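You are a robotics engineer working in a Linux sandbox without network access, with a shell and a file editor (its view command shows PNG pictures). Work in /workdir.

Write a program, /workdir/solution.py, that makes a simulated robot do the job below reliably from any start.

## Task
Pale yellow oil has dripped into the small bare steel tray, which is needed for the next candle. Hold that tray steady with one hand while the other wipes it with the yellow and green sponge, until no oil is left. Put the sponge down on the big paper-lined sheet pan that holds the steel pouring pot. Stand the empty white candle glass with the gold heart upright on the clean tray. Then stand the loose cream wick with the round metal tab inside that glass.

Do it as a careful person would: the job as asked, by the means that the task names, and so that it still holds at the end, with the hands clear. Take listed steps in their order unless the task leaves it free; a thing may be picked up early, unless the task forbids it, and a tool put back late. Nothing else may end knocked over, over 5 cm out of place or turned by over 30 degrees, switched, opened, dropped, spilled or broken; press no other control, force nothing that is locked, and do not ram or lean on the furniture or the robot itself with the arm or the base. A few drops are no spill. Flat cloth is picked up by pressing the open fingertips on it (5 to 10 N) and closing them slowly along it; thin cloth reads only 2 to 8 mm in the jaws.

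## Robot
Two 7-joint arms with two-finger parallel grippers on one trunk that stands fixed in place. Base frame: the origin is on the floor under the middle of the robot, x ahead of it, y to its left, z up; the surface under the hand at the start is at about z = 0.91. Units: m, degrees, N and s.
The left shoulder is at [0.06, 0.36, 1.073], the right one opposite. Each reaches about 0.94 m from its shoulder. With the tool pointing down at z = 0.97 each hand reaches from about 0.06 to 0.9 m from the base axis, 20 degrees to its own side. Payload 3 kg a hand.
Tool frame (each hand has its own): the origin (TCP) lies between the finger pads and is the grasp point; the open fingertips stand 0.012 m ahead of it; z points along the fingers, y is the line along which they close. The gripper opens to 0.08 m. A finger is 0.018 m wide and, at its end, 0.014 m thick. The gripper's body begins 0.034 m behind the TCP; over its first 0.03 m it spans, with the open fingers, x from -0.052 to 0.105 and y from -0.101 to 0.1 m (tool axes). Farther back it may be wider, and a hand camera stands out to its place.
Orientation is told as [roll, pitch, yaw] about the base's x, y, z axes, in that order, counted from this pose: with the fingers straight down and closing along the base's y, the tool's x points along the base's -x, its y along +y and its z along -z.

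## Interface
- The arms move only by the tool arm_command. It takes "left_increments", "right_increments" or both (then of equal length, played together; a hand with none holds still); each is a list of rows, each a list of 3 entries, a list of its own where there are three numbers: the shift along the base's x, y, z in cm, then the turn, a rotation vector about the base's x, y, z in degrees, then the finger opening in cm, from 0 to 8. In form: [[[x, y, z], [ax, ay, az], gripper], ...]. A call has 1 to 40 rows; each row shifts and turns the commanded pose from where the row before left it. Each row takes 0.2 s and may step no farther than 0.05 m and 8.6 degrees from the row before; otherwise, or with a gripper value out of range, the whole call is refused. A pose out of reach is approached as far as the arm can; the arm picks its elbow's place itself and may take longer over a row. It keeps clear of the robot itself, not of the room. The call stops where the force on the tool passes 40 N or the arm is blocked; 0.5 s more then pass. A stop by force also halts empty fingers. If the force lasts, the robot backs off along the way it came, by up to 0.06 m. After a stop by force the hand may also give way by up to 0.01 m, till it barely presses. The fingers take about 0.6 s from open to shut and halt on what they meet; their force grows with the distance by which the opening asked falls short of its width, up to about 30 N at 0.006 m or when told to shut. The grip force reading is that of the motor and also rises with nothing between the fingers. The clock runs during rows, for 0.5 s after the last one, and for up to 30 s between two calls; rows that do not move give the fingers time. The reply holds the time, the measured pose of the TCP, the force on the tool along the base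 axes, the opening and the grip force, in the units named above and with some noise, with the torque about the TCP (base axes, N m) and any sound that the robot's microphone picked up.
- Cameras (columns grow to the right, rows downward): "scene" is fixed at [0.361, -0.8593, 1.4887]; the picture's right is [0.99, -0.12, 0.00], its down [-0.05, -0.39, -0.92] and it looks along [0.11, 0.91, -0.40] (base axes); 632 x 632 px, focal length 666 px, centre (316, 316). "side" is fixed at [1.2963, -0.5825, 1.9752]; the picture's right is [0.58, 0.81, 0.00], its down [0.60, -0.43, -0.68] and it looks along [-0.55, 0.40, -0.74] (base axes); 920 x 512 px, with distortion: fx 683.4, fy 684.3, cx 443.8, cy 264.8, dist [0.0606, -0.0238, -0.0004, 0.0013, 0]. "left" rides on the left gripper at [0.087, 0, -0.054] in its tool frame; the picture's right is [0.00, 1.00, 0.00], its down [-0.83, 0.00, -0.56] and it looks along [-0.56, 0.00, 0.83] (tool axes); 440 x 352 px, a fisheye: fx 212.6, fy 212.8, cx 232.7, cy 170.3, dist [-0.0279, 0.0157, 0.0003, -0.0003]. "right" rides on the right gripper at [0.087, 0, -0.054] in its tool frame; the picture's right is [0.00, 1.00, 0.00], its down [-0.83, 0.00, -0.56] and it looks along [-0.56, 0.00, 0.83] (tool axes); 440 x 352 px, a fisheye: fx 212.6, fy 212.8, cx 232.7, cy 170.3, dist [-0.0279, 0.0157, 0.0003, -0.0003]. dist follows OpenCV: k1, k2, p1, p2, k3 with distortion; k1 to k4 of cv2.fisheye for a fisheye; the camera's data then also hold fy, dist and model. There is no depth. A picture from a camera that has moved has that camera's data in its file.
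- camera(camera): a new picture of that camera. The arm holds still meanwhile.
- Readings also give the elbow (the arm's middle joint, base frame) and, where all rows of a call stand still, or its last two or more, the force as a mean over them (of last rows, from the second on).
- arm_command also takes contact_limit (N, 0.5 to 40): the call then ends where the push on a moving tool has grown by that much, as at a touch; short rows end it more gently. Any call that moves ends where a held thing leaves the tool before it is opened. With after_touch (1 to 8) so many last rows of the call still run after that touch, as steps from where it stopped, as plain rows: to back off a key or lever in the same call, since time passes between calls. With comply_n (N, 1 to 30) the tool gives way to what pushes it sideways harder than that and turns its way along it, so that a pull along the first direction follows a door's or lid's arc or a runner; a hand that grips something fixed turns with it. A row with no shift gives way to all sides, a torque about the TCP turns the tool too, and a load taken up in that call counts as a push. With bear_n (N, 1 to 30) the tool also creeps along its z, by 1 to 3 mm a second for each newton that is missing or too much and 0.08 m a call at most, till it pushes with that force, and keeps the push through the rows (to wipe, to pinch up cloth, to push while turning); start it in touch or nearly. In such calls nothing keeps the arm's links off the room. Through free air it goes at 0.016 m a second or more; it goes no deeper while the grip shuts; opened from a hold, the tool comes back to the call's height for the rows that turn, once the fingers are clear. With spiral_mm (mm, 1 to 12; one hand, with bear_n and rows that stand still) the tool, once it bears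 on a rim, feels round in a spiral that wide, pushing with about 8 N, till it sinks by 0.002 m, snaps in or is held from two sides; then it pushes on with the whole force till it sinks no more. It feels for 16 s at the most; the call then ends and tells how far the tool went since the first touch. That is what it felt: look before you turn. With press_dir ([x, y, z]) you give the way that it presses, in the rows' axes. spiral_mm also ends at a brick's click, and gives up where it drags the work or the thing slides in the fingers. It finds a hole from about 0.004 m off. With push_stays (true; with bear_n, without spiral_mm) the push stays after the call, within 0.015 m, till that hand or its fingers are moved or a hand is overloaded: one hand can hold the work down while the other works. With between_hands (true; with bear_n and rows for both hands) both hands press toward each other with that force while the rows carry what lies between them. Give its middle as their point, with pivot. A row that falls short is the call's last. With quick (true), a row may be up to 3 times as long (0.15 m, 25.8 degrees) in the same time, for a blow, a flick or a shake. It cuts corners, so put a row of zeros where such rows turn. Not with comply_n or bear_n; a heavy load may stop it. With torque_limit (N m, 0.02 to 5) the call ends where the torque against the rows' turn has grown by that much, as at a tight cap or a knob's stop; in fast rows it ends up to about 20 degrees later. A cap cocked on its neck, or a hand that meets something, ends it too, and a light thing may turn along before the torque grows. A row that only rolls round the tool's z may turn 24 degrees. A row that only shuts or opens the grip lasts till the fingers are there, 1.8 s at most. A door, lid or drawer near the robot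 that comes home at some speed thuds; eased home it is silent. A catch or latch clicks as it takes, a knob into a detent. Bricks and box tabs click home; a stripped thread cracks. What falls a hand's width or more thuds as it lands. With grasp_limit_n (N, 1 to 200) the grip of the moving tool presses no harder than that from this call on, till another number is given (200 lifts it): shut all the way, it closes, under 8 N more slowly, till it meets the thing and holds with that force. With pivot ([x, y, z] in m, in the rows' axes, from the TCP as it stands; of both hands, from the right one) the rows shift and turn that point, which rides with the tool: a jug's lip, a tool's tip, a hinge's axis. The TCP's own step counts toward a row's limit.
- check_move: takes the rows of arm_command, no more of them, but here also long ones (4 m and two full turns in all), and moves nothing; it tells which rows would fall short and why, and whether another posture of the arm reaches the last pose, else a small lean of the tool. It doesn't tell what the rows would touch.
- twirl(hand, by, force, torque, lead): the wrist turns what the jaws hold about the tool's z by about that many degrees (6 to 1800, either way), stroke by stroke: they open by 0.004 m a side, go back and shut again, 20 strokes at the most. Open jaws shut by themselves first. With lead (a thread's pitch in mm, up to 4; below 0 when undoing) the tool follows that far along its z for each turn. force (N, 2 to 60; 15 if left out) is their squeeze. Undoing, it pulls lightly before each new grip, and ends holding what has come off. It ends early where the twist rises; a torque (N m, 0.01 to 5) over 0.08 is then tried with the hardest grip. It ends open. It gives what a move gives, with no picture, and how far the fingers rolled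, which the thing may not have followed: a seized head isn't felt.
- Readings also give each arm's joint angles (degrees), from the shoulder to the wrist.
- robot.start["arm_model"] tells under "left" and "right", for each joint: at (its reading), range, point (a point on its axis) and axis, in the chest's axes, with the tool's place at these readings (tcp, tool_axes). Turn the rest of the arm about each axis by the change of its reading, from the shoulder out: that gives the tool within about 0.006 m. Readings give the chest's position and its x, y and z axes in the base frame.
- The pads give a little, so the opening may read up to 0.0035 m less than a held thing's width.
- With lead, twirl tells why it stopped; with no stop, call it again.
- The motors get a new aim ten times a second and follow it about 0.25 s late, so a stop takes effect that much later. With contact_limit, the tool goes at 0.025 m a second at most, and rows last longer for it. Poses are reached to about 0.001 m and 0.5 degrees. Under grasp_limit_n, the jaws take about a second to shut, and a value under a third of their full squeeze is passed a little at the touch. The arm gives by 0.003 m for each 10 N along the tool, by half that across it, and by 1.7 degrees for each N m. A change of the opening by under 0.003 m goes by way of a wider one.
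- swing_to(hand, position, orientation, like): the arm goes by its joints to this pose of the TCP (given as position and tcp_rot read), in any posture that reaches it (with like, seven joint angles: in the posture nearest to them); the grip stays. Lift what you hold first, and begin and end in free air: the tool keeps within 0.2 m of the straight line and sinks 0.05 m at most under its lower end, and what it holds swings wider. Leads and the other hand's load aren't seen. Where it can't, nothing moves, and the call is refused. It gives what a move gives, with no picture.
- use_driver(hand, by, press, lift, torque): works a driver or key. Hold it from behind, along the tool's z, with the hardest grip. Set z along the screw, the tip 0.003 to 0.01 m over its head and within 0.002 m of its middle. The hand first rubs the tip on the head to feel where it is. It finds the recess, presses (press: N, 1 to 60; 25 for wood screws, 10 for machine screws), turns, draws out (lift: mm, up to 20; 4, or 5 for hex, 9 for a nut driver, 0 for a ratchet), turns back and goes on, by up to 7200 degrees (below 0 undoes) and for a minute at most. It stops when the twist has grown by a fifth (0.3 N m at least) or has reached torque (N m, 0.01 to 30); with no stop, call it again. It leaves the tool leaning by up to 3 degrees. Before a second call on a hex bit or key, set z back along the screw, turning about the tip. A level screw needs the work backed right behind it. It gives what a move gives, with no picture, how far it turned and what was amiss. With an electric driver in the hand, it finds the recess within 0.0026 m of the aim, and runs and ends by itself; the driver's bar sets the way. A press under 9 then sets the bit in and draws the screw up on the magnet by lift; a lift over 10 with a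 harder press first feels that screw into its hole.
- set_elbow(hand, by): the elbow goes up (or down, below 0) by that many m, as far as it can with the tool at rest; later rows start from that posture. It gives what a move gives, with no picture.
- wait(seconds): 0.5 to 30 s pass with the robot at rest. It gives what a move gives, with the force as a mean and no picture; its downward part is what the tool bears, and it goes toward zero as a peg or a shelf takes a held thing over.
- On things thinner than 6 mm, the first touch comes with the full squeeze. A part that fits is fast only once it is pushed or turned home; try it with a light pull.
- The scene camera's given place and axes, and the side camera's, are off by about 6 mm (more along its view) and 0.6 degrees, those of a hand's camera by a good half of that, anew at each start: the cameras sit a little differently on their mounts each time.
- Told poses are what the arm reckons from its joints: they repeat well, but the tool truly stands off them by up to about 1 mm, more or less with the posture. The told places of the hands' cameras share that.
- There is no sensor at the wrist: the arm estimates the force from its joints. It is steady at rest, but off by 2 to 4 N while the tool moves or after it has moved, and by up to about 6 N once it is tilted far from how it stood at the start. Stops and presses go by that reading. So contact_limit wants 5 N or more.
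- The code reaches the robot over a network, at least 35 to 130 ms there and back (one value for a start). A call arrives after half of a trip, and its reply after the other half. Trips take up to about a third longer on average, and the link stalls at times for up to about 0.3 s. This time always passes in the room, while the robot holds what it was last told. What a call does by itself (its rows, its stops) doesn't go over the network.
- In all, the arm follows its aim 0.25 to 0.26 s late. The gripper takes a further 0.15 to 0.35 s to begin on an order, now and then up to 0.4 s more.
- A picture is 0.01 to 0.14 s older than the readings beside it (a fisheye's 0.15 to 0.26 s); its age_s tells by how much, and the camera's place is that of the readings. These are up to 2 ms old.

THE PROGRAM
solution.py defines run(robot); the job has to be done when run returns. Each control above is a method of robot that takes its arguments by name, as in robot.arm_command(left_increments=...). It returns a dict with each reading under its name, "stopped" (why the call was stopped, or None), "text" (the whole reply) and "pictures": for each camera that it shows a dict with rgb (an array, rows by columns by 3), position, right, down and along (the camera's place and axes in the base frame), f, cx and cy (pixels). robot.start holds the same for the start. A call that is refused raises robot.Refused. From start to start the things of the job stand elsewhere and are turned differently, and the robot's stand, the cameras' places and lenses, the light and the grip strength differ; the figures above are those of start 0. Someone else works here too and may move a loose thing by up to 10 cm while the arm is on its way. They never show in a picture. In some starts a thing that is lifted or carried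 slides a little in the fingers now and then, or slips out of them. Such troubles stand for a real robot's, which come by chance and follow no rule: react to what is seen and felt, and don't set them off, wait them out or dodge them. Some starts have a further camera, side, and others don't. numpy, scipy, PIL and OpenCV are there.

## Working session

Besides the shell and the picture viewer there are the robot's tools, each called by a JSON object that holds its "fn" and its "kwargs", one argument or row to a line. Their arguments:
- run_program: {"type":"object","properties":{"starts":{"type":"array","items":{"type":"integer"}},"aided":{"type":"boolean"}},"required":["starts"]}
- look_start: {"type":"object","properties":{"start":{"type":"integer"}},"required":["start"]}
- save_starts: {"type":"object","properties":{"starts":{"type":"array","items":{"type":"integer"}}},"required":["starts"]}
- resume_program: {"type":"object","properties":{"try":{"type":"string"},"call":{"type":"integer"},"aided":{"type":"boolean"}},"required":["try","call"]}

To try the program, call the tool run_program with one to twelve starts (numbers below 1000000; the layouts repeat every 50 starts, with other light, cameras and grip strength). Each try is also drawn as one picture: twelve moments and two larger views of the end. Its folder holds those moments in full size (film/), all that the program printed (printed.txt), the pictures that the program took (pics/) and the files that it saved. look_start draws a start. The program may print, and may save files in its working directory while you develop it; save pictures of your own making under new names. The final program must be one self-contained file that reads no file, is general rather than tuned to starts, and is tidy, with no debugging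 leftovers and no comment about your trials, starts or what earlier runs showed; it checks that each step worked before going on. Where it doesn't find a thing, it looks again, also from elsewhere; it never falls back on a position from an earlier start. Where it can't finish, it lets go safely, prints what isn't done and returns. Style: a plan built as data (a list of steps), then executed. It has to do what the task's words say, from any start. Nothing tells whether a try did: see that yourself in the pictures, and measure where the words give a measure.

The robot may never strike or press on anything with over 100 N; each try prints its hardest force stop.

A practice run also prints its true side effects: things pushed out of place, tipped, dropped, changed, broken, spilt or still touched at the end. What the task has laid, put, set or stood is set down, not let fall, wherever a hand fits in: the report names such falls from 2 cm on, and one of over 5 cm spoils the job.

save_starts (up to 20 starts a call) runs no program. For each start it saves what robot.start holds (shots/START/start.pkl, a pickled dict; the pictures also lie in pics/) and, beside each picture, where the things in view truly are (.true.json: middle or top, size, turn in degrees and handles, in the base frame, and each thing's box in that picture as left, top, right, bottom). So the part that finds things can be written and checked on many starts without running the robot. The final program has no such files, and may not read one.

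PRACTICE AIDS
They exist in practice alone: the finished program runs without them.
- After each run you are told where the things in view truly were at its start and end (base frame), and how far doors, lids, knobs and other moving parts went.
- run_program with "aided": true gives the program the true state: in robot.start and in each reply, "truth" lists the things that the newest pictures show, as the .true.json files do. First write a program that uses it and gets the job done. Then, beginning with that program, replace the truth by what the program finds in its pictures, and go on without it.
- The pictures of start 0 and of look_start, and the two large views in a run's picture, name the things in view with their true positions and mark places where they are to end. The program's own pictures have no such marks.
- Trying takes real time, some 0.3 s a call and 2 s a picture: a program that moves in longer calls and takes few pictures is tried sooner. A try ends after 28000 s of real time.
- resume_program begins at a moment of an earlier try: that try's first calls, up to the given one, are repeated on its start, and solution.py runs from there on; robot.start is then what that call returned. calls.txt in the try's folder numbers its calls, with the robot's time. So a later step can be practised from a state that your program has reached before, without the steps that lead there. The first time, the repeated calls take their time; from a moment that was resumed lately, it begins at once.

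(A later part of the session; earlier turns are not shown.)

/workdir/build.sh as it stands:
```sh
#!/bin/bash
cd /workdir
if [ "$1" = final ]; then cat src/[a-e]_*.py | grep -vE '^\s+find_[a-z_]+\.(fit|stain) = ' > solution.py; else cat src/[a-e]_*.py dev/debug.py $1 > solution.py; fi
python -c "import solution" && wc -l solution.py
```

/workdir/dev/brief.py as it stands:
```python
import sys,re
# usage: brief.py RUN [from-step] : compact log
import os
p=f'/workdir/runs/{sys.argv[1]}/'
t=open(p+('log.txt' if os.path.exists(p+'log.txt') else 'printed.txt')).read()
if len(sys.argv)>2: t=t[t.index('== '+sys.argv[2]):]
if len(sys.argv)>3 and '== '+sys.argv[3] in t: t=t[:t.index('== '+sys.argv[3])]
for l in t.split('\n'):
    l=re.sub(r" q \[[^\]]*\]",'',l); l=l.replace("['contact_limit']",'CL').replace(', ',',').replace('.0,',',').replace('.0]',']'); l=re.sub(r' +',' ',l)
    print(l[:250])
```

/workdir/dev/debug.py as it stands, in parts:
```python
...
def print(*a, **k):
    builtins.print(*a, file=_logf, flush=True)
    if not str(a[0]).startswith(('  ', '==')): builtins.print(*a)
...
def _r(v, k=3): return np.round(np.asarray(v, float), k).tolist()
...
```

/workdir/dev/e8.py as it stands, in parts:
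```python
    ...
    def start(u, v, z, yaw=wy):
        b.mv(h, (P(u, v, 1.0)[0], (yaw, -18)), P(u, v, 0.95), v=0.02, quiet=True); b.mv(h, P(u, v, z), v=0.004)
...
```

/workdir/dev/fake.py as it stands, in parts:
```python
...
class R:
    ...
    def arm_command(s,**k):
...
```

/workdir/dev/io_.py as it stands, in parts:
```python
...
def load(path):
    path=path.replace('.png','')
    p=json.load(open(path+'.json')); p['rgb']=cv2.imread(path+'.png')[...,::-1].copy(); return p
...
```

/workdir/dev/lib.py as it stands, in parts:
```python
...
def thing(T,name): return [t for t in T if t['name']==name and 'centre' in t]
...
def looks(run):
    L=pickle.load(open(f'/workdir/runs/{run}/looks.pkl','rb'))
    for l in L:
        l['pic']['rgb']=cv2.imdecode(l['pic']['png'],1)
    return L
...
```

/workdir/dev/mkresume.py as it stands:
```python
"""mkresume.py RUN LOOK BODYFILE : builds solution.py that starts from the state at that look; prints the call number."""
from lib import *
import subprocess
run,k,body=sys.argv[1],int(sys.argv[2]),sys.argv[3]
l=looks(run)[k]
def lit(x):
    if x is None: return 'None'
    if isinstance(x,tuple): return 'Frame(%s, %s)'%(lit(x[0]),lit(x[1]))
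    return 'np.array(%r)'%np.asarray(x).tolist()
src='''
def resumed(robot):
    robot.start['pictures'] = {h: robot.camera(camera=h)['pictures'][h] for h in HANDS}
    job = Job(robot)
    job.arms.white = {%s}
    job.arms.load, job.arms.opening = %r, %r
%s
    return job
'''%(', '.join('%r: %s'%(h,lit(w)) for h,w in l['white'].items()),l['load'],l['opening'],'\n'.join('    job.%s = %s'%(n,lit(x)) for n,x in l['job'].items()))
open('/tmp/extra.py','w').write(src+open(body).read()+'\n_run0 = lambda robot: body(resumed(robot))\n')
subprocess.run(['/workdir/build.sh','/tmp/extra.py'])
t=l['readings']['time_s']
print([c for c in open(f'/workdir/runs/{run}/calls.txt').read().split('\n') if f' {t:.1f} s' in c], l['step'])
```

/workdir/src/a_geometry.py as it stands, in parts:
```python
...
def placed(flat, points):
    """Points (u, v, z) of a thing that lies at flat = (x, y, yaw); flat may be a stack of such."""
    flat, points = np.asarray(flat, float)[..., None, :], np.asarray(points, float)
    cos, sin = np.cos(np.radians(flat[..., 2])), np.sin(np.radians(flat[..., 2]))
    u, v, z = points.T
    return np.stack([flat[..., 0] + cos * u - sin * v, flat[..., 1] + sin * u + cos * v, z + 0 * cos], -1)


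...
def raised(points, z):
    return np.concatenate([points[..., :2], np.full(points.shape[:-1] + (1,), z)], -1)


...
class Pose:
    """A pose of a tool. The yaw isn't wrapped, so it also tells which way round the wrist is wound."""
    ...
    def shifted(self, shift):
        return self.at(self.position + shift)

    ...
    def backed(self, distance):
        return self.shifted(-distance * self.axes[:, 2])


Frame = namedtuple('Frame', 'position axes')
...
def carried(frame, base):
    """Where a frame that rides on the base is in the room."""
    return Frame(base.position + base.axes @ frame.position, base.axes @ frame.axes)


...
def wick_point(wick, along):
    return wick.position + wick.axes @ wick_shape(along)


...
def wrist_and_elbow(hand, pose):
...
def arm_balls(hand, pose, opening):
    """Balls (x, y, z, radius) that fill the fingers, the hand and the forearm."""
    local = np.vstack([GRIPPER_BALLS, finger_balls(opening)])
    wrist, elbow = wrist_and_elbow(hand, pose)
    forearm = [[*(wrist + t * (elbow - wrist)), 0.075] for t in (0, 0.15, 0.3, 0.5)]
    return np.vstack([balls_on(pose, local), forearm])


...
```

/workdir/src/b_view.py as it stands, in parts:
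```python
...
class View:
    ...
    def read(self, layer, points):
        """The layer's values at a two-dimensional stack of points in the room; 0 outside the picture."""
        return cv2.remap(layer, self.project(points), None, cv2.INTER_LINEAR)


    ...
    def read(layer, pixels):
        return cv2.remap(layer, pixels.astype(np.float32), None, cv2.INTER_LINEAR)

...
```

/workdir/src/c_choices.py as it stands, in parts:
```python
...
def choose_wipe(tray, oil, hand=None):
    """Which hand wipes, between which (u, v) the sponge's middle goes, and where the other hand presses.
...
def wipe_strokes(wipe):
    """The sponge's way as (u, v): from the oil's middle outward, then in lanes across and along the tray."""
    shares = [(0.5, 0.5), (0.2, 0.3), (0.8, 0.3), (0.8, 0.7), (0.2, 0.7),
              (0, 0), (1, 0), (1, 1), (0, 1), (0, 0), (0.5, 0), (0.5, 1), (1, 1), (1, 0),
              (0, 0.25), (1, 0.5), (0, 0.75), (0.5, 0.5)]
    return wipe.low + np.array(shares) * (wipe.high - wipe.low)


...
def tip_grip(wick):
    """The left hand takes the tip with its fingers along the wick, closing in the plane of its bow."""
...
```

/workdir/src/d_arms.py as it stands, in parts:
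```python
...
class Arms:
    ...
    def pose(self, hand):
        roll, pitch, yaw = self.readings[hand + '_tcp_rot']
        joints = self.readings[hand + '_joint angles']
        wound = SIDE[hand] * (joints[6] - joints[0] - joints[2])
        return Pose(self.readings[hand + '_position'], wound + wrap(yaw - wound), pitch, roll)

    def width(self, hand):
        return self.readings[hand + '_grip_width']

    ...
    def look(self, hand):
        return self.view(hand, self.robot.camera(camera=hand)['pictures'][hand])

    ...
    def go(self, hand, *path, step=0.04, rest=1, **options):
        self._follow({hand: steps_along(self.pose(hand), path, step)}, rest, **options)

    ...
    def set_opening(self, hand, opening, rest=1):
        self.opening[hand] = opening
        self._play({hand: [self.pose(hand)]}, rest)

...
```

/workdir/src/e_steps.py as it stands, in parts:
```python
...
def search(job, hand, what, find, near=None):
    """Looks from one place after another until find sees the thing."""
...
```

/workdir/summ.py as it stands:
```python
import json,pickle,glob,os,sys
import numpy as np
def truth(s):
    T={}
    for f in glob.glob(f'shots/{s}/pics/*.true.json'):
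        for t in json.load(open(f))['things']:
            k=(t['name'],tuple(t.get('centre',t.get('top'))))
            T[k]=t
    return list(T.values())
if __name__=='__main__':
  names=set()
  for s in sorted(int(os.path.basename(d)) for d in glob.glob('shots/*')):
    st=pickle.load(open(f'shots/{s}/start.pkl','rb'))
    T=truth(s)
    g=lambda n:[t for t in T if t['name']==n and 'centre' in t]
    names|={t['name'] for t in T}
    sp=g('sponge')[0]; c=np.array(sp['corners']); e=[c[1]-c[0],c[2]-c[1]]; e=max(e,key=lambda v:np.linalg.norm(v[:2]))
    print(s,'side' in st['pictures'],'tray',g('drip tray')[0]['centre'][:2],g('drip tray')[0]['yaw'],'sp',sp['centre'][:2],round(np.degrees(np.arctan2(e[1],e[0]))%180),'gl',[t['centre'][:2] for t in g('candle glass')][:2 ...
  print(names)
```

View /workdir/runs/021_start24/film/03_30s.png

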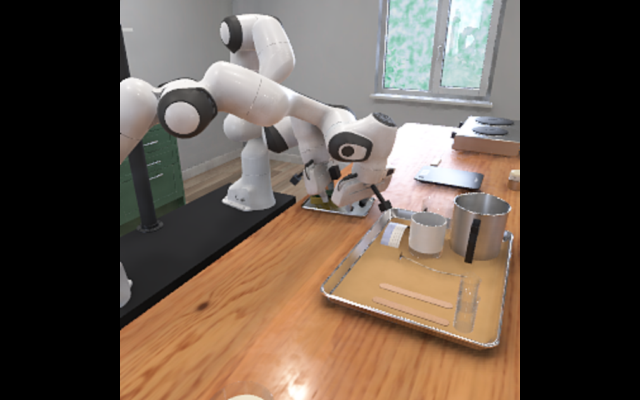

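```bash
cd /workdir/dev; python - <<'E'
from lib import *
L=looks('021_start24')
print([(i,l['step'],l['hand']) for i,l in enumerate(L)])
l=L[7]; print(l['readings']['text'][:1500])
tray=np.array([0.517,0.1486,-173]); oil=np.array([[-0.055,-0.015],[-0.015,0.018]])
tray[2]=7
w=choose_wipe(tray,oil,'left'); print(w.gap,w.hand,w.yaw,w.low,w.high,w.hold.position,w.hold.angles)
w=choose_wipe(tray,oil,'right'); print(w.gap,w.hand,w.yaw,w.low,w.high,w.hold.position,w.hold.angles)
print(np.round(placed(tray,raised(wipe_strokes(w),0))[:,:2],3))
E
```

```text
[(0, 'survey', 'left'), (1, 'survey', 'right'), (2, 'survey', 'left'), (3, 'survey', 'right'), (4, 'take_sponge', 'left'), (5, 'hold_tray', 'right'), (6, 'hold_tray', 'right'), (7, 'hold_tray', 'right'), (8, 'hold_tray', 'right'), (9, 'hold_tray', 'right'), (10, 'hold_tray', 'right'), (11, 'hold_tray', 'right'), (12, 'hold_tray', 'right')]
time_s: 38.2
left_position: [0.4799, 0.4389, 1.0389]
left_tcp_rot: [0.3, -17.8, 6.6]
left_wrist_force: [-0.9, 0.5, 0.0]
left_moment: [0.35, -0.03, -0.05]
left_grip_width: 0.0428
left_finger_force: 5.4
left_joint angles: [-9.2, -26.5, -1.7, 156.5, 0.3, 32.2, -4.4]
left_elbow: [-0.0069, 0.3519, 1.3929]
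right_position: [0.5794, 0.1348, 1.017]
right_tcp_rot: [0.2, -18.0, 156.8]
right_wrist_force: [1.7, -1.8, 0.6]
right_moment: [0.3, 0.11, 0.03]
right_grip_width: 0.04
right_finger_force: 0.0
right_joint angles: [35.1, 40.4, 6.6, 66.7, 11.8, 81.5, -119.0]
right_elbow: [0.2731, -0.1981, 1.26]
left joints allow a turn about the tool's z of: [250.0, -170.0]
right joints allow a turn about the tool's z of: [250.0, -100.0]
chest position: [0.0002, -0.0, 1.0729]
chest axes: [[1.0, 0.0, 0.0], [0.0, 1.0, 0.0], [0.0, 0.0, 1.0]]
0.009481817514760155 left 6.999999999999986 [-0.04  -0.024] [-0.025  0.024] [0.58654207 0.13615312 0.927     ] [172. -18.   0.]
0.009481817514760155 left 6.999999999999986 [-0.04  -0.024] [-0.025  0.024] [0.58654207 0.13615312 0.927     ] [172. -18.   0.]
[[0.485 0.145]
 [0.481 0.135]
 [0.49  0.136]
 [0.488 0.155]
 [0.479 0.154]
 [0.48  0.12 ]
 [0.495 0.122]
 [0.489 0.169]
 [0.474 0.168]
 [0.48  0.12 ]
 [0.488 0.121]
 [0.482 0.168]
 [0.489 0.169]
 [0.495 0.122]
 [0.479 0.132]
 [0.492 0.146]
 [0.476 0.156]
 [0.485 0.145]]
```

```bash
cd /workdir/dev; cat > /tmp/x.py <<'E'
def run(robot):
    print(robot.start['text'][:100])
    import numpy as np
    w=robot.start['left_grip_width']
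    for rows in ([[0.7,0,0]]*3, [[0,-0.7,0]]*5, [[0,0.7,0]]*5, [[-0.7,0,0]]*3, [[0.5,-0.5,0]]*4):
        r=robot.check_move(left_increments=[[s,[0,0,0],4.0] for s in rows])
        print(rows[0], r['text'])
    P=np.array([[0.485,0.145],[0.481,0.135],[0.49,0.136],[0.488,0.155],[0.479,0.154],[0.48,0.12],[0.495,0.122]])
    rows=[[[float(a) for a in np.r_[100*(q-p),0]],[0,0,0],4.0] for p,q in zip(P,P[1:])]
    r=robot.arm_command(left_increments=rows,bear_n=6,press_dir=[0,0,-1]); print(r['stopped'], r['text'])
E
cp /tmp/x.py /workdir/solution.py
```

```text
(no output)
```

{"fn": "resume_program", "kwargs": {
  "try": "021_start24",
  "call": 19
}}

```text
start 24: the program ran to its end; ended at 34 s after 6 calls; force stops 0; side effects: drip tray is still touched; sponge is still touched; picture: runs/023_start24/film.png
truly, at the start (base frame, m): sponge middle [0.447, -0.192, 0.926]; drip tray middle [0.517, 0.149, 0.915], turned -173.0 degrees; front sheet pan top [0.835, -0.074, 0.912], turned -91.0 degrees; candle glass middle [0.816, -0.009, 0.956], turned -91.0 degrees; drip tray top [0.517, 0.146, 0.912], turned -173.0 degrees; tabbed wick middle [0.849, -0.077, 0.918], turned -91.0 degrees; curled label strip middle [0.732, 0.031, 0.927], turned -91.0 degrees; candle glass middle [0.818, 0.093, 0.956], turned -91.0 degrees; kitchen scale tare button middle [0.694, 0.465, 0.929], slid to -0.0 (shut 0.0, open 0.002); label drawer middle [0.587, 0.28, 0.829], slid to 0.0 (shut 0.0, open 0.3)
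truly, at the end (base frame, m): sponge middle [0.483, 0.136, 0.93]; drip tray middle [0.517, 0.149, 0.915], turned -173.0 degrees; front sheet pan top [0.835, -0.074, 0.912], turned -91.0 degrees; candle glass middle [0.816, -0.009, 0.956], turned -91.0 degrees; drip tray top [0.518, 0.146, 0.912], turned -173.0 degrees; tabbed wick middle [0.849, -0.077, 0.918], turned -91.0 degrees; curled label strip middle [0.732, 0.031, 0.927], turned -91.0 degrees; candle glass middle [0.818, 0.093, 0.956], turned -91.0 degrees; sheet pan middle [0.835, -0.074, 0.923], turned -91.0 degrees; parchment liner middle [0.843, -0.074, 0.914], its own corners [[0.69, 0.137, 0.913], [0.685, -0.281, 0.913], [0.989, -0.263, 0.932], [0.993, 0.111, 0.93]], 100% lying open; kitchen scale tare button middle [0.694, 0.465, 0.929], slid to -0.0 (shut 0.0, open 0.002); pouring pot middle [0.919, 0.03, 0.972], turned 89.0 degrees; stirring stick middle [0.838, -0.193, 0.914], turned -2.0 degrees; kitchen scale middle [0.78, 0.52, 0.919], turned -90.0 degrees
truly, parts that move: kitchen scale tare button slides from 0 (shut) to 2 (open) mm: -0 at the start, -0 to -0 on the way, -0 at the end; label drawer slides from 0 (shut) to 300 (open) mm: 0 at the start, 0 to 0 on the way, 0 at the end; tool drawer slides from 0 (shut) to 300 (open) mm: 0 at the start, 0 to 0 on the way, 0 at the end; thermometer key slides from 0 (shut) to 2 (open) mm: -0 at the start, -0 to -0 on the way, -0 at the end
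time_s: 31.7
left_position: [0.4836, 0.1451, 0.9394]
left_tcp_rot: [-0.3, -18.1, 7.2]
left_wrist_for
[0.7, 0, 0] left hand would fall short: row 2, 3 (row 2: the arm would meet the other arm; short by 0.007 m and 0.0 degrees; no clear posture reaches the last pose from here; it does with the tool turned by [-14.0, -2.0, -5.0] degrees about the base axes)
[0, -0.7, 0] left hand would fall short: row 2, 3, 4, 5 (row 2: the arm would meet the other arm; short by 0.004 m and 0.0 degrees; no clear posture reaches the last pose from here; it does with the tool turned by [-14.0, -2.0, -5.0] degrees about the base axes)
[0, 0.7, 0] every row is in reach
[-0.7, 0, 0] every row is in reach
[0.5, -0.5, 0] left hand would fall short: row 2, 3, 4 (row 2: the arm would meet the other arm; short by 0.007 m and 0.0 degrees; no clear posture reaches the last pose from here; it does with the tool turned by [-14.0, -2.0, -5.0] degrees about the base axes)
None time_s: 33.9
left_position: [0.4864, 0.136, 0.9385]
left_tcp_rot: [-0.2, -18.1, 7.2]
left_wrist_force: [-2.8, 0.4, 3.8]
left_moment: [0.32, -0.2, 0.08]
left_grip_width: 0.0431
left_finger_force: 6.3
left_joint angles: [-33.2, -6.3, 62.1, 149.6, -15.0, 19.3, 50.3]
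left_elbow: [0.1031, 0.301, 1.391]
left hand out of reach, approached as far as the arm can: row 2 (row 2: the arm would meet the robot's body; short by 0.002 m and 0.0 degrees)
right_position: [0.5803, 0.1347, 0.9281]
right_tcp_rot: [0.0, -17.8, 157.0]
right_wrist_force: [-2.9, -2.5, 13.6]
right_still pressing with: 12
right_moment: [-0.06, 0.03, -0.03]
right_grip_width: 0.0403
right_finger_force: 0.9
right_joint angles: [36.1, 44.4, 5.2, 72.9, 12.9, 71.4, -122.0]
right_elbow: [0.2819, -0.189, 1.2411]
left joints allow a turn about the tool's z of: [40.0, -50.0]
chest position: [-0.0002, -0.0001, 1.0729]
chest axes: [[1.0, 0.0, 0.0004], [0.0, 1.0, 0.0001], [-0.0004, -0.0001, 1.0]]
```

```bash
cd /workdir/dev; python - <<'E'
from lib import *
def near(a,b):
    d=np.linalg.norm(a[:,None,:3]-b[None,:,:3],axis=-1)-a[:,None,3]-b[None,:,3]
    out=[]
    for k in np.argsort(d.ravel())[:5]:
        i,j=np.unravel_index(k,d.shape); out.append((round(d[i,j],3),i,j))
    return out
A=Pose([0.4864,0.136,0.9385],7,-18); B=Pose([0.5803,0.1347,0.9281],157,-18)
a,b=arm_balls('left',A,0.043),arm_balls('right',B,0.04)
print(len(a),near(a,b)); print(wrist_and_elbow('left',A),wrist_and_elbow('right',B))
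for i in (20,21,22,23,24,31,32,33,34): print(i,np.round(a[i],3),np.round(b[i],3))
import re,glob
for f in sorted(glob.glob('/workdir/runs/02[01]_*/')):
    t=open(f+('log.txt' if os.path.exists(f+'log.txt') else 'printed.txt')).read()
    try:
        h=t[t.index('== hold_tray'):t.index('== wipe_tray')]; w=t[t.index('== wipe_tray'):t.index('== check_tray')]
    except ValueError: continue
    P=lambda line:(lambda m:(m[0],Pose(eval(m[1]),*eval(m[2]))))(re.search(r' ([lr]) n\d+ (\[.*?\]) (\[.*?\])',line).groups())
    hh,H=P([l for l in h.split('\n') if 'bear_n' in l][-1]); ws=[P(l) for l in w.split('\n') if 'bear_n' in l]
    N={'l':'left','r':'right'}
    print(f[-12:],hh,np.round(H.position,2),np.round(H.angles[0]),np.round(ws[0][1].angles[0]),min(near(arm_balls(N[x],W,0.043),arm_balls(N[hh],H,0.04))[0] for x,W in ws))
E
```

```text
34 [(np.float64(0.017), np.int64(14), np.int64(14)), (np.float64(0.022), np.int64(14), np.int64(15)), (np.float64(0.025), np.int64(19), np.int64(31)), (np.float64(0.026), np.int64(22), np.int64(31)), (np.float64(0.027), np.int64(21), np.int64(31))]
(array([0.3630817 , 0.1905051 , 1.11854108]), array([0.11777495, 0.32769004, 1.3932298 ])) (array([0.57020708, 0.05685977, 1.13888907]), array([ 0.27661146, -0.18301969,  1.24237073]))
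20 [0.448 0.131 1.057 0.05 ] [0.616 0.12  1.047 0.05 ]
21 [0.434 0.13  1.1   0.05 ] [0.629 0.114 1.09  0.05 ]
22 [0.42  0.128 1.143 0.05 ] [0.641 0.109 1.133 0.05 ]
23 [0.407 0.126 1.186 0.05 ] [0.654 0.103 1.175 0.05 ]
24 [0.491 0.108 0.936 0.01 ] [0.59  0.16  0.925 0.01 ]
31 [0.326 0.211 1.16  0.075] [0.526 0.021 1.154 0.075]
32 [0.289 0.232 1.201 0.075] [ 0.482 -0.015  1.17   0.075]
33 [0.24  0.259 1.256 0.075] [ 0.423 -0.063  1.191  0.075]Traceback (most recent call last):
  File "<stdin>", line 11, in <module>
IndexError: index 34 is out of bounds for axis 0 with size 34
```

```bash
cd /workdir/dev; cat > t30.py <<'E'
from lib import *
def near(a,b):
    d=np.linalg.norm(a[:,None,:3]-b[None,:,:3],axis=-1)-a[:,None,3]-b[None,:,3]
    return round(float(d[:20,:20].min()),3), round(float(min(d[20:].min(),d[:,20:].min())),3), round(float(min(d[30:].min(),d[:,30:].min())),3)
import re,glob
for f in sorted(glob.glob('/workdir/runs/02[01]_*/')+glob.glob('/workdir/runs/01[45]_*/')):
    t=open(f+('log.txt' if os.path.exists(f+'log.txt') else 'printed.txt')).read()
    try:
        h=t[t.index('== hold_tray'):t.index('== wipe_tray')]; w=t[t.index('== wipe_tray'):]; w=w[:w.index('== ',5)]
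    except ValueError: continue
    P=lambda line:(lambda m:(m[0],Pose(eval(m[1]),*eval(m[2]))))(re.search(r' ([lr]) n\d+ (\[.*?\]) (\[.*?\])',line).groups())
    hh,H=P([l for l in h.split('\n') if 'bear_n' in l][-1]); ws=[P(l) for l in w.split('\n') if 'bear_n' in l]
    N={'l':'left','r':'right'}
    print(f[-12:],hh,np.round(H.position,2),np.round(H.angles[0]),np.round(ws[0][1].angles[0]),np.min([near(arm_balls(N[x],W,0.043),arm_balls(N[hh],H,0.04)) for x,W in ws],0), re.findall(r' e([\d.]+) ',w)[-3:-1])
E
python t30.py; python - <<'E'
from lib import *
for s in range(30):
    try: T=json.load(open(glob.glob(f'/workdir/shots/{s}/pics/000_scene.true.json')[0]))
    except Exception as e: print(s,'-'); continue
    T=T if isinstance(T,list) else T.get('things',T)
    print(s,[(t['centre'][:2],t.get('yaw')) for t in thing(T,'drip tray')])
E
```

```text
/014_start0/ l [0.33 0.12 0.93] 9.0 189.0 [0.025 0.02  0.02 ] ['3.2', '4.5']
/014_start7/ r [0.55 0.18 0.93] 187.0 7.0 [0.033 0.04  0.04 ] ['1.6', '1.6']
/014_start9/ l [0.46 0.13 0.93] -6.0 174.0 [0.027 0.048 0.048] ['3.1', '3.4']
/015_start4/ l [0.46 0.19 0.93] -122.0 58.0 [0.03  0.066 0.08 ] ['1.9', '1.4']
/015_start5/ l [0.48 0.21 0.93] -91.0 90.0 [0.029 0.065 0.108] ['3.7', '1.5']
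/015_start6/ r [0.49 0.06 0.93] 157.0 -23.0 [0.027 0.057 0.057] ['3.0', '1.8']
/015_start8/ l [0.49 0.15 0.93] -108.0 72.0 [0.026 0.061 0.095] ['3.5', '2.7']
/015_start9/ l [0.46 0.13 0.93] -6.0 174.0 [0.027 0.049 0.049] ['4.0', '3.7']
/020_start1/ l [0.52 0.21 0.93] -88.0 92.0 [0.028 0.064 0.111] ['3.0', '2.6']
020_start10/ l [0.47 0.21 0.93] -90.0 90.0 [0.028 0.064 0.11 ] ['2.8', '1.1']
020_start11/ l [0.52 0.26 0.93] -90.0 90.0 [0.026 0.063 0.1  ] ['2.5', '2.1']
020_start12/ l [0.47 0.26 0.93] -90.0 90.0 [0.028 0.064 0.101] ['2.7', '1.7']
020_start13/ l [0.52 0.21 0.93] -88.0 92.0 [0.029 0.065 0.111] ['2.5', '1.1']
020_start14/ l [0.47 0.15 0.93] -90.0 90.0 [0.026 0.062 0.112] ['3.2', '2.0']
020_start15/ r [0.53 0.12 0.93] 126.0 -54.0 [0.024 0.059 0.093] ['3.3', '2.1']
020_start16/ r [0.4  0.07 0.93] 63.0 -117.0 [0.023 0.058 0.09 ] ['2.1', '2.8']
021_start17/ l [0.48 0.21 0.93] -97.0 83.0 [0.028 0.063 0.1  ] ['3.1', '1.4']
021_start18/ l [0.42 0.21 0.93] -90.0 90.0 [0.029 0.065 0.111] ['3.6', '2.3']
021_start19/ r [0.56 0.11 0.93] 173.0 -7.0 [0.022 0.026 0.026] ['2.5', '1.9']
021_start20/ l [0.35 0.18 0.93] -32.0 149.0 [0.028 0.064 0.094] ['3.0', '3.2']
021_start21/ l [0.47 0.26 0.93] -90.0 90.0 [0.028 0.063 0.101] ['1.0', '1.9']
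021_start22/ l [0.42 0.26 0.93] -90.0 90.0 [0.026 0.062 0.1  ] ['2.9', '2.0']
021_start23/ l [0.46 0.15 0.93] -64.0 116.0 [0.026 0.062 0.117] ['2.8', '1.8']
021_start24/ r [0.58 0.13 0.93] 157.0 7.0 [0.02  0.026 0.026] ['1.5', '33.3']
021_start25/ l [0.47 0.21 0.93] -89.0 91.0 [0.028 0.064 0.11 ] ['1.4', '1.9']
021_start26/ r [0.48 0.06 0.93] 150.0 -30.0 [0.023 0.058 0.061] ['2.5', '1.6']
021_start27/ l [0.35 0.15 0.93] 14.0 194.0 [0.018 0.019 0.019] ['3.1', '2.9']
021_start28/ r [0.5  0.06 0.93] 126.0 -54.0 [0.023 0.057 0.085] ['2.4', '1.5']
0 [([0.406, 0.135], 9.0)]
1 [([0.52, 0.13], -90.0)]
2 [([0.42, 0.08], -90.0)]
3 [([0.452, 0.125], 179.0)]
4 [([0.415, 0.118], -122.0)]
5 [([0.47, 0.13], -90.0)]
6 [([0.423, 0.095], 157.0)]
7 [([0.472, 0.196], -173.0)]
8 [([0.462, 0.078], -108.0)]
9 [([0.538, 0.128], -5.0)]
10 [([0.47, 0.13], -90.0)]
11 [([0.52, 0.18], -90.0)]
12 [([0.47, 0.18], -90.0)]
13 [([0.52, 0.13], -90.0)]
14 [([0.47, 0.08], -90.0)]
15 [([0.486, 0.172], 126.0)]
16 [([0.429, 0.136], 62.0)]
17 [([0.476, 0.137], -97.0)]
18 [([0.42, 0.13], -90.0)]
19 [([0.483, 0.122], 174.0)]
20 [([0.412, 0.148], -31.0)]
21 [([0.47, 0.18], -90.0)]
22 [([0.42, 0.18], -90.0)]
23 [([0.489, 0.079], -64.0)]
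24 [([0.517, 0.149], -173.0)]
25 [([0.47, 0.13], -90.0)]
26 [([0.41, 0.095], 150.0)]
27 [([0.433, 0.14], 14.0)]
28 [([0.454, 0.12], 126.0)]
29 [([0.42, 0.18], -90.0)]
```

```bash
cd /workdir/dev; cat > /tmp/x.py <<'E'
def run(robot):
    def probe():
        for rows in ([[0.4,0,0]]*10, [[0,-0.4,0]]*10, [[0.3,-0.5,0]]*10):
            r=robot.check_move(left_increments=[[s,[0,0,0],4.0] for s in rows])
            print('  ',rows[0], r['text'][:130], [k for k in r if k not in ('text','pictures')][:8])
    for by in (-0.03,-0.04,-0.05):
        r=robot.set_elbow(hand='right',by=by); print(by, r['right_elbow'], r['right_joint angles'], r['right_position'], r['right_wrist_force'], r['time_s'])
        probe()
E
cp /tmp/x.py /workdir/solution.py
```

```text
(no output)
```

{"fn": "resume_program", "kwargs": {
  "try": "021_start24",
  "call": 19
}}

```text
start 24: the program ran to its end; ended at 36 s after 12 calls; force stops 0; side effects: drip tray is still touched; sponge is still touched; picture: runs/024_start24/film.png
truly, at the start (base frame, m): sponge middle [0.447, -0.192, 0.926]; drip tray middle [0.517, 0.149, 0.915], turned -173.0 degrees; front sheet pan top [0.835, -0.074, 0.912], turned -91.0 degrees; candle glass middle [0.816, -0.009, 0.956], turned -91.0 degrees; drip tray top [0.517, 0.146, 0.912], turned -173.0 degrees; tabbed wick middle [0.849, -0.077, 0.918], turned -91.0 degrees; curled label strip middle [0.732, 0.031, 0.927], turned -91.0 degrees; candle glass middle [0.818, 0.093, 0.956], turned -91.0 degrees; kitchen scale tare button middle [0.694, 0.465, 0.929], slid to -0.0 (shut 0.0, open 0.002); label drawer middle [0.587, 0.28, 0.829], slid to 0.0 (shut 0.0, open 0.3)
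truly, at the end (base frame, m): sponge middle [0.482, 0.144, 0.93]; drip tray middle [0.518, 0.148, 0.915], turned -173.0 degrees; front sheet pan top [0.835, -0.074, 0.912], turned -91.0 degrees; candle glass middle [0.816, -0.009, 0.956], turned -91.0 degrees; drip tray top [0.519, 0.145, 0.912], turned -173.0 degrees; tabbed wick middle [0.849, -0.077, 0.918], turned -91.0 degrees; label drawer middle [0.587, 0.28, 0.829], slid to 0.0 (shut 0.0, open 0.3); curled label strip middle [0.732, 0.031, 0.927], turned -91.0 degrees; candle glass middle [0.818, 0.093, 0.956], turned -91.0 degrees; sheet pan middle [0.835, -0.074, 0.923], turned -91.0 degrees; parchment liner middle [0.843, -0.074, 0.914], its own corners [[0.69, 0.137, 0.913], [0.685, -0.281, 0.913], [0.989, -0.263, 0.932], [0.993, 0.111, 0.93]], 100% lying open; kitchen scale tare button middle [0.694, 0.465, 0.929], slid to -0.0 (shut 0.0, open 0.002); pouring pot middle [0.919, 0.03, 0.972], turned 89.0 degrees; stirring stick middle [0.838, -0.193, 0.914], turned -2.0 degrees; kitchen scale middle [0.78, 0.52, 0.919], turned -90.0 degrees
truly, parts that move: kitchen scale tare button slides from 0 (shut) to 2 (open) mm: -0 at the start, -0 to -0 on the way, -0 at the end; label drawer slides from 0 (shut) to 300 (open) mm: 0 at the start, 0 to 0 on the way, 0 at the end
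-0.03 [0.3299, -0.247, 1.2181] [11.7, 52.4, 42.3, 73.1, -16.9, 71.8, -107.3] [0.5808, 0.1335, 0.9281] [-0.2, -0.4, 12.2] 33.3
   [0.4, 0, 0] left hand would fall short: row 6, 7, 8, 9, 10 (row 6: the arm would meet the other arm; short by 0.004 m and 0.0 degrees; no clea ['stopped', 'left hand would fall short']
   [0, -0.4, 0] every row is in reach ['stopped', 'every row is in reach']
   [0.3, -0.5, 0] left hand would fall short: row 5, 6, 7, 8, 9, 10 (row 5: the arm would meet the other arm; short by 0.006 m and 0.0 degrees; no c ['stopped', 'left hand would fall short']
-0.04 [0.3589, -0.2769, 1.1759] [1.7, 64.5, 64.0, 71.4, -38.6, 78.1, -97.9] [0.5807, 0.1335, 0.9281] [1.6, -1.6, 10.7] 34.8
   [0.4, 0, 0] left hand would fall short: row 10 (row 10: the arm would meet the other arm; short by 0.004 m and 0.0 degrees; no clear posture r ['stopped', 'left hand would fall short']
   [0, -0.4, 0] every row is in reach ['stopped', 'every row is in reach']
   [0.3, -0.5, 0] left hand would fall short: row 6, 7, 8, 9, 10 (row 6: the arm would meet the other arm; short by 0.004 m and 0.0 degrees; no clea ['stopped', 'left hand would fall short']
-0.05 [0.374, -0.2908, 1.1301] [-2.2, 77.3, 81.1, 69.9, -57.2, 86.6, -91.9] [0.5807, 0.1335, 0.9281] [0.8, -2.2, 11.7] 36.2
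   [0.4, 0, 0] every row is in reach ['stopped', 'every row is in reach']
   [0, -0.4, 0] every row is in reach ['stopped', 'every row is in reach']
   [0.3, -0.5, 0] left hand would fall short: row 8, 9, 10 (row 8: the arm would meet the other arm; short by 0.006 m and 0.0 degrees; no clear post ['stopped', 'left hand would fall short']
```

```bash
cd /workdir/dev; cat > t31.py <<'E'
from lib import *
import re,glob
for f in sorted(sum([glob.glob('/workdir/runs/%s_*/'%a) for a in sys.argv[1:]],[])):
    r=f.split('/')[-2]
    t=open(f+('log.txt' if os.path.exists(f+'log.txt') else 'printed.txt')).read()
    if '== hand_wick_over' not in t: continue
    h=t[t.index('== hand_wick_over'):]; h=h[:h.index('== ',5)].split('\n')
    k=[i for i,l in enumerate(h) if ' l n0' in l][0]
    g=lambda l:re.search(r' ([lr]) n\d+ (\[.*?\]) (\[.*?\]) e\S+ F (\[.*?\]) w (\S+) (\S+)',l).groups()
    a,b,c=g(h[k-1]),g(h[k]),g(h[k+1])
    P=Pose(eval(b[1]),*eval(b[2]))
    ref=[l for l in h if 'refit' in l][0]
    tabs=re.findall(r'tab(\[.*?\]) z(\[.*?\]) x(\[.*?\])',ref)
    W=[Frame(np.array(eval(p)),np.c_[eval(x),np.cross(eval(z),eval(x)),eval(z)]) for p,z,x in tabs]
    d=(wick_point(W[0],0.135)-wick_point(W[1],0.135))@P.axes
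    nxt=re.findall(r'refit_wick.*?\] ([\d.]+) fit',t[t.index('== stand_wick'):])
    print(r,'dF',np.round((np.array(eval(b[3]))-eval(a[3]))@P.axes,1),'dp',np.round(1000*(P.position-eval(a[1]))@P.axes,1),'w',b[4],b[5],'seen-exp',np.round(1000*d,1),re.search(r'\] ([\d.]+) fit',ref).group(1),nxt[:4])
E
python t31.py 015 020 021; python brief.py 021_start19 take_wick\  stand_wick
```

```text
015_start4 dF [-0.4  0.9  0.1] dp [ 0.2  0.2 -0. ] w 0.0013 21.2 seen-exp [-1.8 -5.5  0.5] 0.47 ['0.476', '0.499', '0.486']
015_start5 dF [ 0.3 -1.3 -0.3] dp [ 0.1 -0.3 -0. ] w 0.0017 25.2 seen-exp [ 3.3 -1.6 -2.6] 0.451 ['0.433', '0.483', '0.329']
015_start6 dF [ 0.2  1.3 -1.1] dp [-0.   0.1 -0.1] w 0.0015 39.0 seen-exp [-3.6 -3.5  6.3] 0.411 ['0.475', '0.545', '0.527']
== take_wick t=87.2 
 89.8 r n8 [0.7645,-0.0839,1.0357] [-13,-12,0] e2.1 F [-1.2,-0.4,0.6] w 0.0238 0.1 
 89.8 l n5 [0.3807,0.4997,1.2209] [-45,-0,0] e1.2 F [0,-0.4,0.1] w 0.0737 0.1 
 > find_lying_wick [15] tab[0.7243,-0.0725,0.9215] z[1,-0.02,-0.05] x[-0.02,-1,-0] mid[0.7997,-0.0776,0.9176] fit [0.84,0.84,0.84,0.52,0.51,0.44] 
 91.5 r n4 [0.7651,-0.0809,0.9443] [-13,-12,0] e2.1 F [-0.8,-0.9,0.5] w 0.0238 0.0 
 93.4 r n7 [0.7667,-0.0819,0.9273] [-13,-12,-0] e8.3 F [-0.5,0.7,1.7] w 0.0238 0.1 CL stopped in row 7 (right hand): touch,as far along as the tool got 
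 94.2 r n1 [0.7661,-0.0825,0.9286] [-14,-12,-0] e0.4 F [-0.6,0.5,0.5] w 0.0238 0.0 
 95.6 r n0 [0.7659,-0.0824,0.9286] [-14,-12,-0] e0.2 F [-0.7,0.5,0.6] w 0.001 33.8 
 96.8 r n3 [0.7661,-0.0822,0.9768] [-13,-12,0] e0.2 F [-0.5,-0.8,-1] w 0.001 34.0 
== hand_wick_over t=96.8 
 100.5 r n13 [0.4798,-0.1202,1.0602] [63,-45,-0] e0.3 F [2,-0.5,5.2] w 0.001 33.6 
 100.5 l n14 [0.5007,0.0529,1.1735] [-119,-60,24] e0.7 F [2.2,-0.1,0.5] w 0.0398 0.1 
 101.9 l n3 [0.5488,0.0021,1.13] [-118,-60,24] e0.6 F [2.3,1,-0.1] w 0.0398 0.1 
 103.5 l n3 [0.4517,0.015,1.1112] [-118,-60,23] e0.9 F [2.7,-1,0.3] w 0.0398 0.1 
 > refit_wick [16,17] tab[0.4646,-0.149,1.0297] z[0.18,0.86,0.48] x[0.95,-0.28,0.14] mid[0.4821,-0.0853,1.0665] 0.462 fit in tab[0.4652,-0.1486,1.0309] z[0.2,0.85,0.49] x[0.95,-0.29,0.12] mid[0.4838,-0.0855,1.0683] T[]
 105.9 l n7 [0.4994,-0.0365,1.0978] [-119,-60,24] e0.5 F [1.5,0.9,0.1] w 0.0398 0.1 
 107.3 l n0 [0.4997,-0.0349,1.0987] [-119,-60,24] e1.9 F [0.9,3.8,2.4] w 0.0013 34.2 
 108.5 r n0 [0.4788,-0.1189,1.06] [63,-45,0] e2.3 F [-1.1,1.6,4.2] w 0.0297 0.0 
 109.7 r n3 [0.4646,-0.1515,1.0954] [63,-45,0] e2.2 F [1.2,1.2,4.6] w 0.03 0.1 
Traceback (most recent call last):
  File "/workdir/dev/t31.py", line 10, in <module>
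    a,b,c=g(h[k-1]),g(h[k]),g(h[k+1])
                            ~^^^^^^^^
  File "/workdir/dev/t31.py", line 9, in <lambda>
    g=lambda l:re.search(r' ([lr]) n\d+ (\[.*?\]) (\[.*?\]) e\S+ F (\[.*?\]) w (\S+) (\S+)',l).groups()
               ^^^^^^^^^^^^^^^^^^^^^^^^^^^^^^^^^^^^^^^^^^^^^^^^^^^^^^^^^^^^^^^^^^^^^^^^^^^^^^^^^^^^^^
AttributeError: 'NoneType' object has no attribute 'groups'
```

```bash
cd /workdir/dev; sed -i 's/a,b,c=g(h\[k-1\]),g(h\[k\]),g(h\[k+1\])/a,b=g(h[k-1]),g(h[k])/' t31.py; python t31.py 014 015 020 021
```

```text
Traceback (most recent call last):
  File "/workdir/dev/t31.py", line 12, in <module>
    ref=[l for l in h if 'refit' in l][0]
        ~~~~~~~~~~~~~~~~~~~~~~~~~~~~~~^^^
IndexError: list index out of range
```

```bash
cd /workdir/dev; python t31.py 015 020 021
```

```text
015_start4 dF [-0.4  0.9  0.1] dp [ 0.2  0.2 -0. ] w 0.0013 21.2 seen-exp [-1.8 -5.5  0.5] 0.47 ['0.476', '0.499', '0.486']
015_start5 dF [ 0.3 -1.3 -0.3] dp [ 0.1 -0.3 -0. ] w 0.0017 25.2 seen-exp [ 3.3 -1.6 -2.6] 0.451 ['0.433', '0.483', '0.329']
015_start6 dF [ 0.2  1.3 -1.1] dp [-0.   0.1 -0.1] w 0.0015 39.0 seen-exp [-3.6 -3.5  6.3] 0.411 ['0.475', '0.545', '0.527']Traceback (most recent call last):
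  File "/workdir/dev/t31.py", line 16, in <module>
    nxt=re.findall(r'refit_wick.*?\] ([\d.]+) fit',t[t.index('== stand_wick'):])
                                                     ~~~~~~~^^^^^^^^^^^^^^^^^
ValueError: substring not found
```

```bash
cd /workdir/dev; sed -i "s/t\[t.index('== stand_wick'):\]/t[t.find('== stand_wick'):]/" t31.py; python t31.py 015 020 021
```

```text
015_start4 dF [-0.4  0.9  0.1] dp [ 0.2  0.2 -0. ] w 0.0013 21.2 seen-exp [-1.8 -5.5  0.5] 0.47 ['0.476', '0.499', '0.486']
015_start5 dF [ 0.3 -1.3 -0.3] dp [ 0.1 -0.3 -0. ] w 0.0017 25.2 seen-exp [ 3.3 -1.6 -2.6] 0.451 ['0.433', '0.483', '0.329']
015_start6 dF [ 0.2  1.3 -1.1] dp [-0.   0.1 -0.1] w 0.0015 39.0 seen-exp [-3.6 -3.5  6.3] 0.411 ['0.475', '0.545', '0.527']
015_start8 dF [ 0.3 -0.9 -0.7] dp [ 0.8 -0.2  0.1] w 0.001 35.6 seen-exp [-0.3  0.5  4.5] 0.402 []
015_start9 dF [ 0.7  2.  -0. ] dp [ 0.   0.2 -0. ] w 0.0017 21.6 seen-exp [ 2.7 -2.5 -2.6] 0.468 ['0.427', '0.488', '0.482']
020_start1 dF [-1.3 -2.5 -0.2] dp [ 0.2 -0.1 -0.1] w 0.0016 20.9 seen-exp [-0.6 -5.3  6.6] 0.444 ['0.559', '0.533']
020_start10 dF [-2.5  1.9  6.7] dp [ 0.3 -0.7  1.4] w 0.0019 32.8 seen-exp [-0.1 -1.2  4.8] 0.438 ['0.48', '0.486', '0.486']
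020_start11 dF [-1.6  6.   0.9] dp [ 0.3  1.1 -0.3] w 0.0016 43.9 seen-exp [ 1.3 -3.6  0.8] 0.491 ['0.597', '0.573']
020_start12 dF [ 0.1  2.1 -0.4] dp [ 0.4  0.7 -0.2] w 0.0014 27.2 seen-exp [ 5.5 -4.4  0.5] 0.447 ['0.621', '0.537']
020_start13 dF [0.2 3.8 0.3] dp [ 0.1  1.5 -0.4] w 0.0018 28.9 seen-exp [ 2.7 -7.8  3.5] 0.416 ['0.523', '0.508', '0.546']
020_start14 dF [-0.3 -0.3  0.3] dp [ 0.  -0.  -0.1] w 0.0017 40.9 seen-exp [-1.  -4.9  9.9] 0.379 ['0.54', '0.56']
020_start15 dF [-0.1  0.3  0.1] dp [0.2 0.3 0. ] w 0.0016 45.3 seen-exp [ 3.8 -3.3  3. ] 0.474 ['0.533', '0.525']
020_start16 dF [-0.2  3.2  0.2] dp [ 0.2  1.7 -0.5] w 0.002 27.1 seen-exp [ 2.  -6.8  1.6] 0.431 ['0.498', '0.534']
021_start17 dF [ 0.5  2.2 -0.5] dp [ 0.3  1.2 -0.7] w 0.0018 29.9 seen-exp [-2.9 -4.5  4.6] 0.455 ['0.508', '0.527']
021_start18 dF [-1.5  1.9  4.2] dp [ 0.1 -0.8  1.7] w 0.002 23.7 seen-exp [ 1.  -4.6  0.1] 0.468 ['0.46', '0.436', '0.49']
021_start19 dF [-0.9 -0.5 -3.6] dp [-0.   0.3 -1.8] w 0.0013 34.2 seen-exp [ 1.7 -3.8  0.3] 0.462 ['0.185', '0.143', '0.21', '0.146']
021_start21 dF [-0.4  0.9 -2.5] dp [ 1.3  0.4 -0.2] w 0.0016 40.3 seen-exp [ 3.2 -3.5  1.4] 0.439 ['0.527', '0.479', '0.565']
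021_start22 dF [ 0.  -0.5 -0.6] dp [-0.1 -0.2  0.2] w 0.0011 19.7 seen-exp [ 0.1 -3.5 10.2] 0.399 ['0.511', '0.542']
021_start23 dF [-1.2 -0.4  1. ] dp [ 0.1 -0.1 -0. ] w 0.0012 24.0 seen-exp [-2.4 -3.2  7.2] 0.434 ['0.481', '0.533']
021_start25 dF [-2.2  3.8  6.5] dp [ 0.1 -0.5  1.5] w 0.0018 36.9 seen-exp [-1.4 -2.1  1. ] 0.499 ['0.527', '0.538']
021_start26 dF [-1.9 -1.6  1.2] dp [ 0.1 -0.2  0.4] w 0.0013 24.9 seen-exp [-2.3  0.8  6.8] 0.434 ['0.504', '0.57']
021_start27 dF [1.1 3.5 0.9] dp [ 1.3  1.1 -0.3] w 0.0019 21.4 seen-exp [ 1.2  3.4 -0.9] 0.389 ['0.497', '0.513', '0.485', '0.446']
021_start28 dF [0.5 1.  1.7] dp [-0.3  1.2 -1.8] w 0.0019 26.4 seen-exp [-3.8 -8.1  9.3] 0.372 ['0.402', '0.445', '0.508']
```

```bash
cd /workdir/dev; python - <<'E'
from lib import *
ims=[]
for run,k in (('021_start19',17),('021_start19',18),('021_start18',None),('021_start25',None)):
    L=looks(run)
    if k is None: k=[i for i,l in enumerate(L) if l['step']=='stand_wick_in_glass'][0]
    ims.append(cv2.resize(L[k]['pic']['rgb'][130:330,130:340,::-1],None,fx=2.2,fy=2.2,interpolation=cv2.INTER_CUBIC))
cv2.imwrite('/tmp/m.png',np.hstack(ims))
E
python brief.py 021_start19 stand_wick | head -24; tail -30 brief.py >/dev/null
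```

```text
== stand_wick_in_glass t=109.7 
 113.3 l n14 [0.4912,0.0548,1.1599] [-36,0,10] e0.9 F [1.1,-0.1,0] w 0.0015 33.7 
 113.3 r n10 [0.3786,-0.4999,1.2206] [45,0,0] e1.5 F [-2,0.4,-0.5] w 0.03 0.0 
 115.3 l n5 [0.491,0.136,1.1593] [-28,0,10] e0.7 F [0.9,-0.8,1] w 0.0015 34.0 
 > refit_wick [18] tab[0.5031,0.1148,1.0277] z[-0.11,0.09,0.99] x[0.43,0.9,-0.04] mid[0.4966,0.1253,1.1023] 0.185 fit in tab[0.4875,0.1294,1.0243] z[-0,-0,1] x[0.47,0.88,0] mid[0.4892,0.1327,1.0998] T[]
 > find_glass [18] [0.4858,0.12] fit [0.85,-0.54] 
 117.4 l n5 [0.4898,0.1271,1.0813] [-29,0,10] e0.3 F [0.6,-0.7,1.4] w 0.0015 33.3 
 > refit_wick [19] tab[0.4738,0.1263,0.9458] z[0.09,-0.06,0.99] x[0.5,0.87,0.01] mid[0.4823,0.1254,1.021] 0.143 fit in tab[0.4857,0.1197,0.9463] z[0,0,1] x[0.49,0.87,-0] mid[0.4878,0.1234,1.0218] T[]
 > find_glass [19] [0.4877,0.1215] fit [0.87,-0.23] 
 118.5 l n1 [0.4873,0.1199,1.0754] [-29,-0,14] e0.5 F [0.1,-1.2,0.9] w 0.0018 34.0 
 120.7 l n8 [0.4873,0.1201,1.0474] [-29,0,14] e0.4 F [1.4,0.3,0.9] w 0.0015 33.4 CL 
stand the wick in the glass: the wick's tab didn't meet the glass's floor
== take_wick_out_of_glass t=120.7 
== take_wick t=120.7 
== hand_wick_over t=120.7 
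== stand_wick_in_glass t=120.7 
 122.9 l n7 [0.4922,0.0479,1.1595] [-37,0,10] e0.6 F [0.6,0.1,0.3] w 0.0015 34.2 
 122.9 r n1 [0.3801,-0.5,1.2205] [45,0,0] e0.5 F [-2.4,1.3,0.1] w 0.03 0.1 
 124.7 l n5 [0.4909,0.1289,1.1599] [-29,-0,10] e0.8 F [1.5,-0.5,0.8] w 0.0015 33.7 
 > refit_wick [20] tab[0.4671,0.1244,1.0265] z[0.14,-0.01,0.99] x[0.49,0.87,-0.06] mid[0.4795,0.1268,1.101] 0.21 fit in tab[0.4872,0.1218,1.0249] z[-0,0,1] x[0.49,0.87,0] mid[0.489,0.1254,1.1004] T[]
 > find_glass [20] [0.4837,0.1194] fit [0.84,-0.45] 
 126.8 l n5 [0.4886,0.1261,1.0812] [-30,0,10] e1.0 F [1.2,-0.6,0.4] w 0.0018 33.9 
 > refit_wick [21] tab[0.4723,0.1259,0.9463] z[0.08,-0.06,1] x[0.56,0.83,0.01] mid[0.4803,0.1249,1.0215] 0.146 fit in tab[0.4847,0.1192,0.9462] z[-0,-0,1] x[0.5,0.87,0] mid[0.4866,0.1226,1.0217] T[]
 > find_glass [21] [0.4852,0.1194] fit [0.87,-0.27] 
```

View /tmp/m.png

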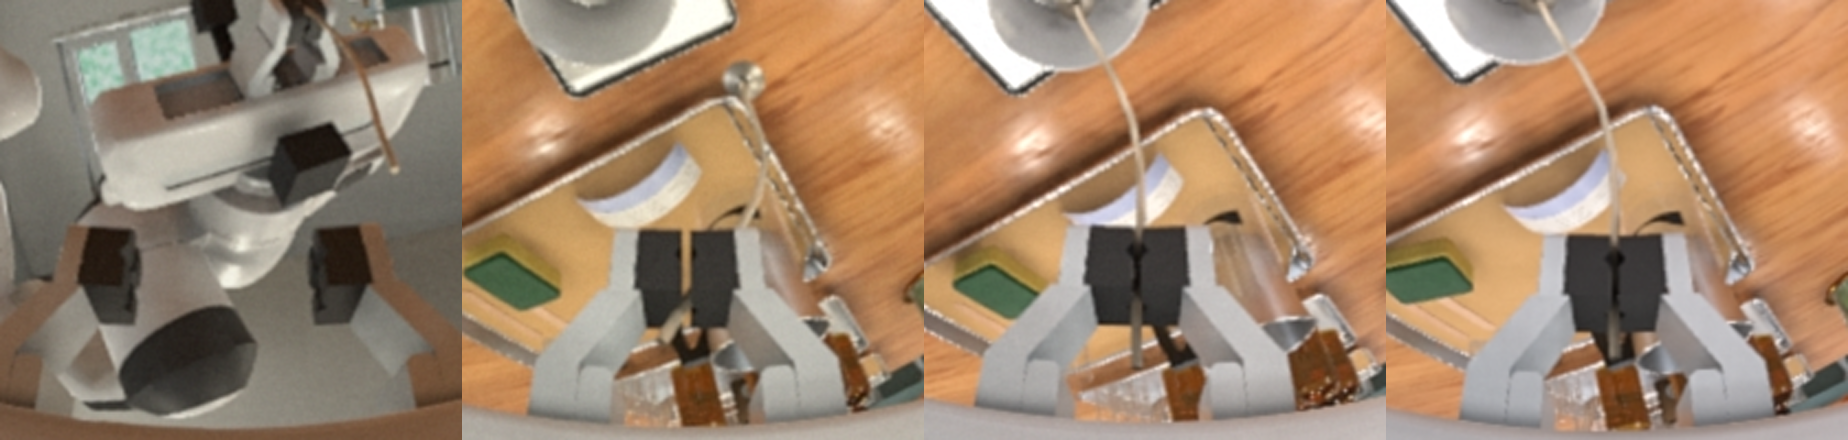

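```bash
cd /workdir/dev; cat > x_ho.py <<'E'
def body(job):
    arms = job.arms
    wick = carried(job.held_wick, arms.pose('right')); grip = tip_grip(wick)
    def tell(tag):
        L = arms.readings
        print('ho', tag, 'L', L['left_grip_width'], L['left_finger_force'], 'R', L['right_grip_width'], L['right_finger_force'], 'dF', _r((np.array(L['left_wrist_force']) - F0) @ arms.pose('left').axes, 1), 'dp', _r(1000 * (arms.pose('left').position - P.position) @ P.axes, 1), L['stopped'] or '')
    arms.load['right'] = None
    for off, ask in ((-0.003, 0.003), (-0.003, 0.002), (-0.003, 0.0015), (-0.003, 0.001), (0, 0.0015), (0, 0.001), (0.003, 0.001), (-0.006, 0.001), (0.005, 0.001), (-0.009, 0.001)):
        P = grip.shifted(off * grip.axes[:, 1])
        arms.go('left', P.backed(0.03), P, step=0.016); P = arms.pose('left'); F0 = np.array(arms.readings['left_wrist_force'])
        arms.set_opening('left', ask, 3); tell((off, ask))
        arms.set_opening('left', 0.04, 3); print('ho    R', arms.readings['right_grip_width'])
        if arms.width('right') < 0.0003: break
    arms.go('left', P.backed(0.05)); arms.look('left')
E
python mkresume.py 021_start19 17 x_ho.py
```

```text
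1454 solution.py
['64 103.5 s arm_command'] hand_wick_over
```

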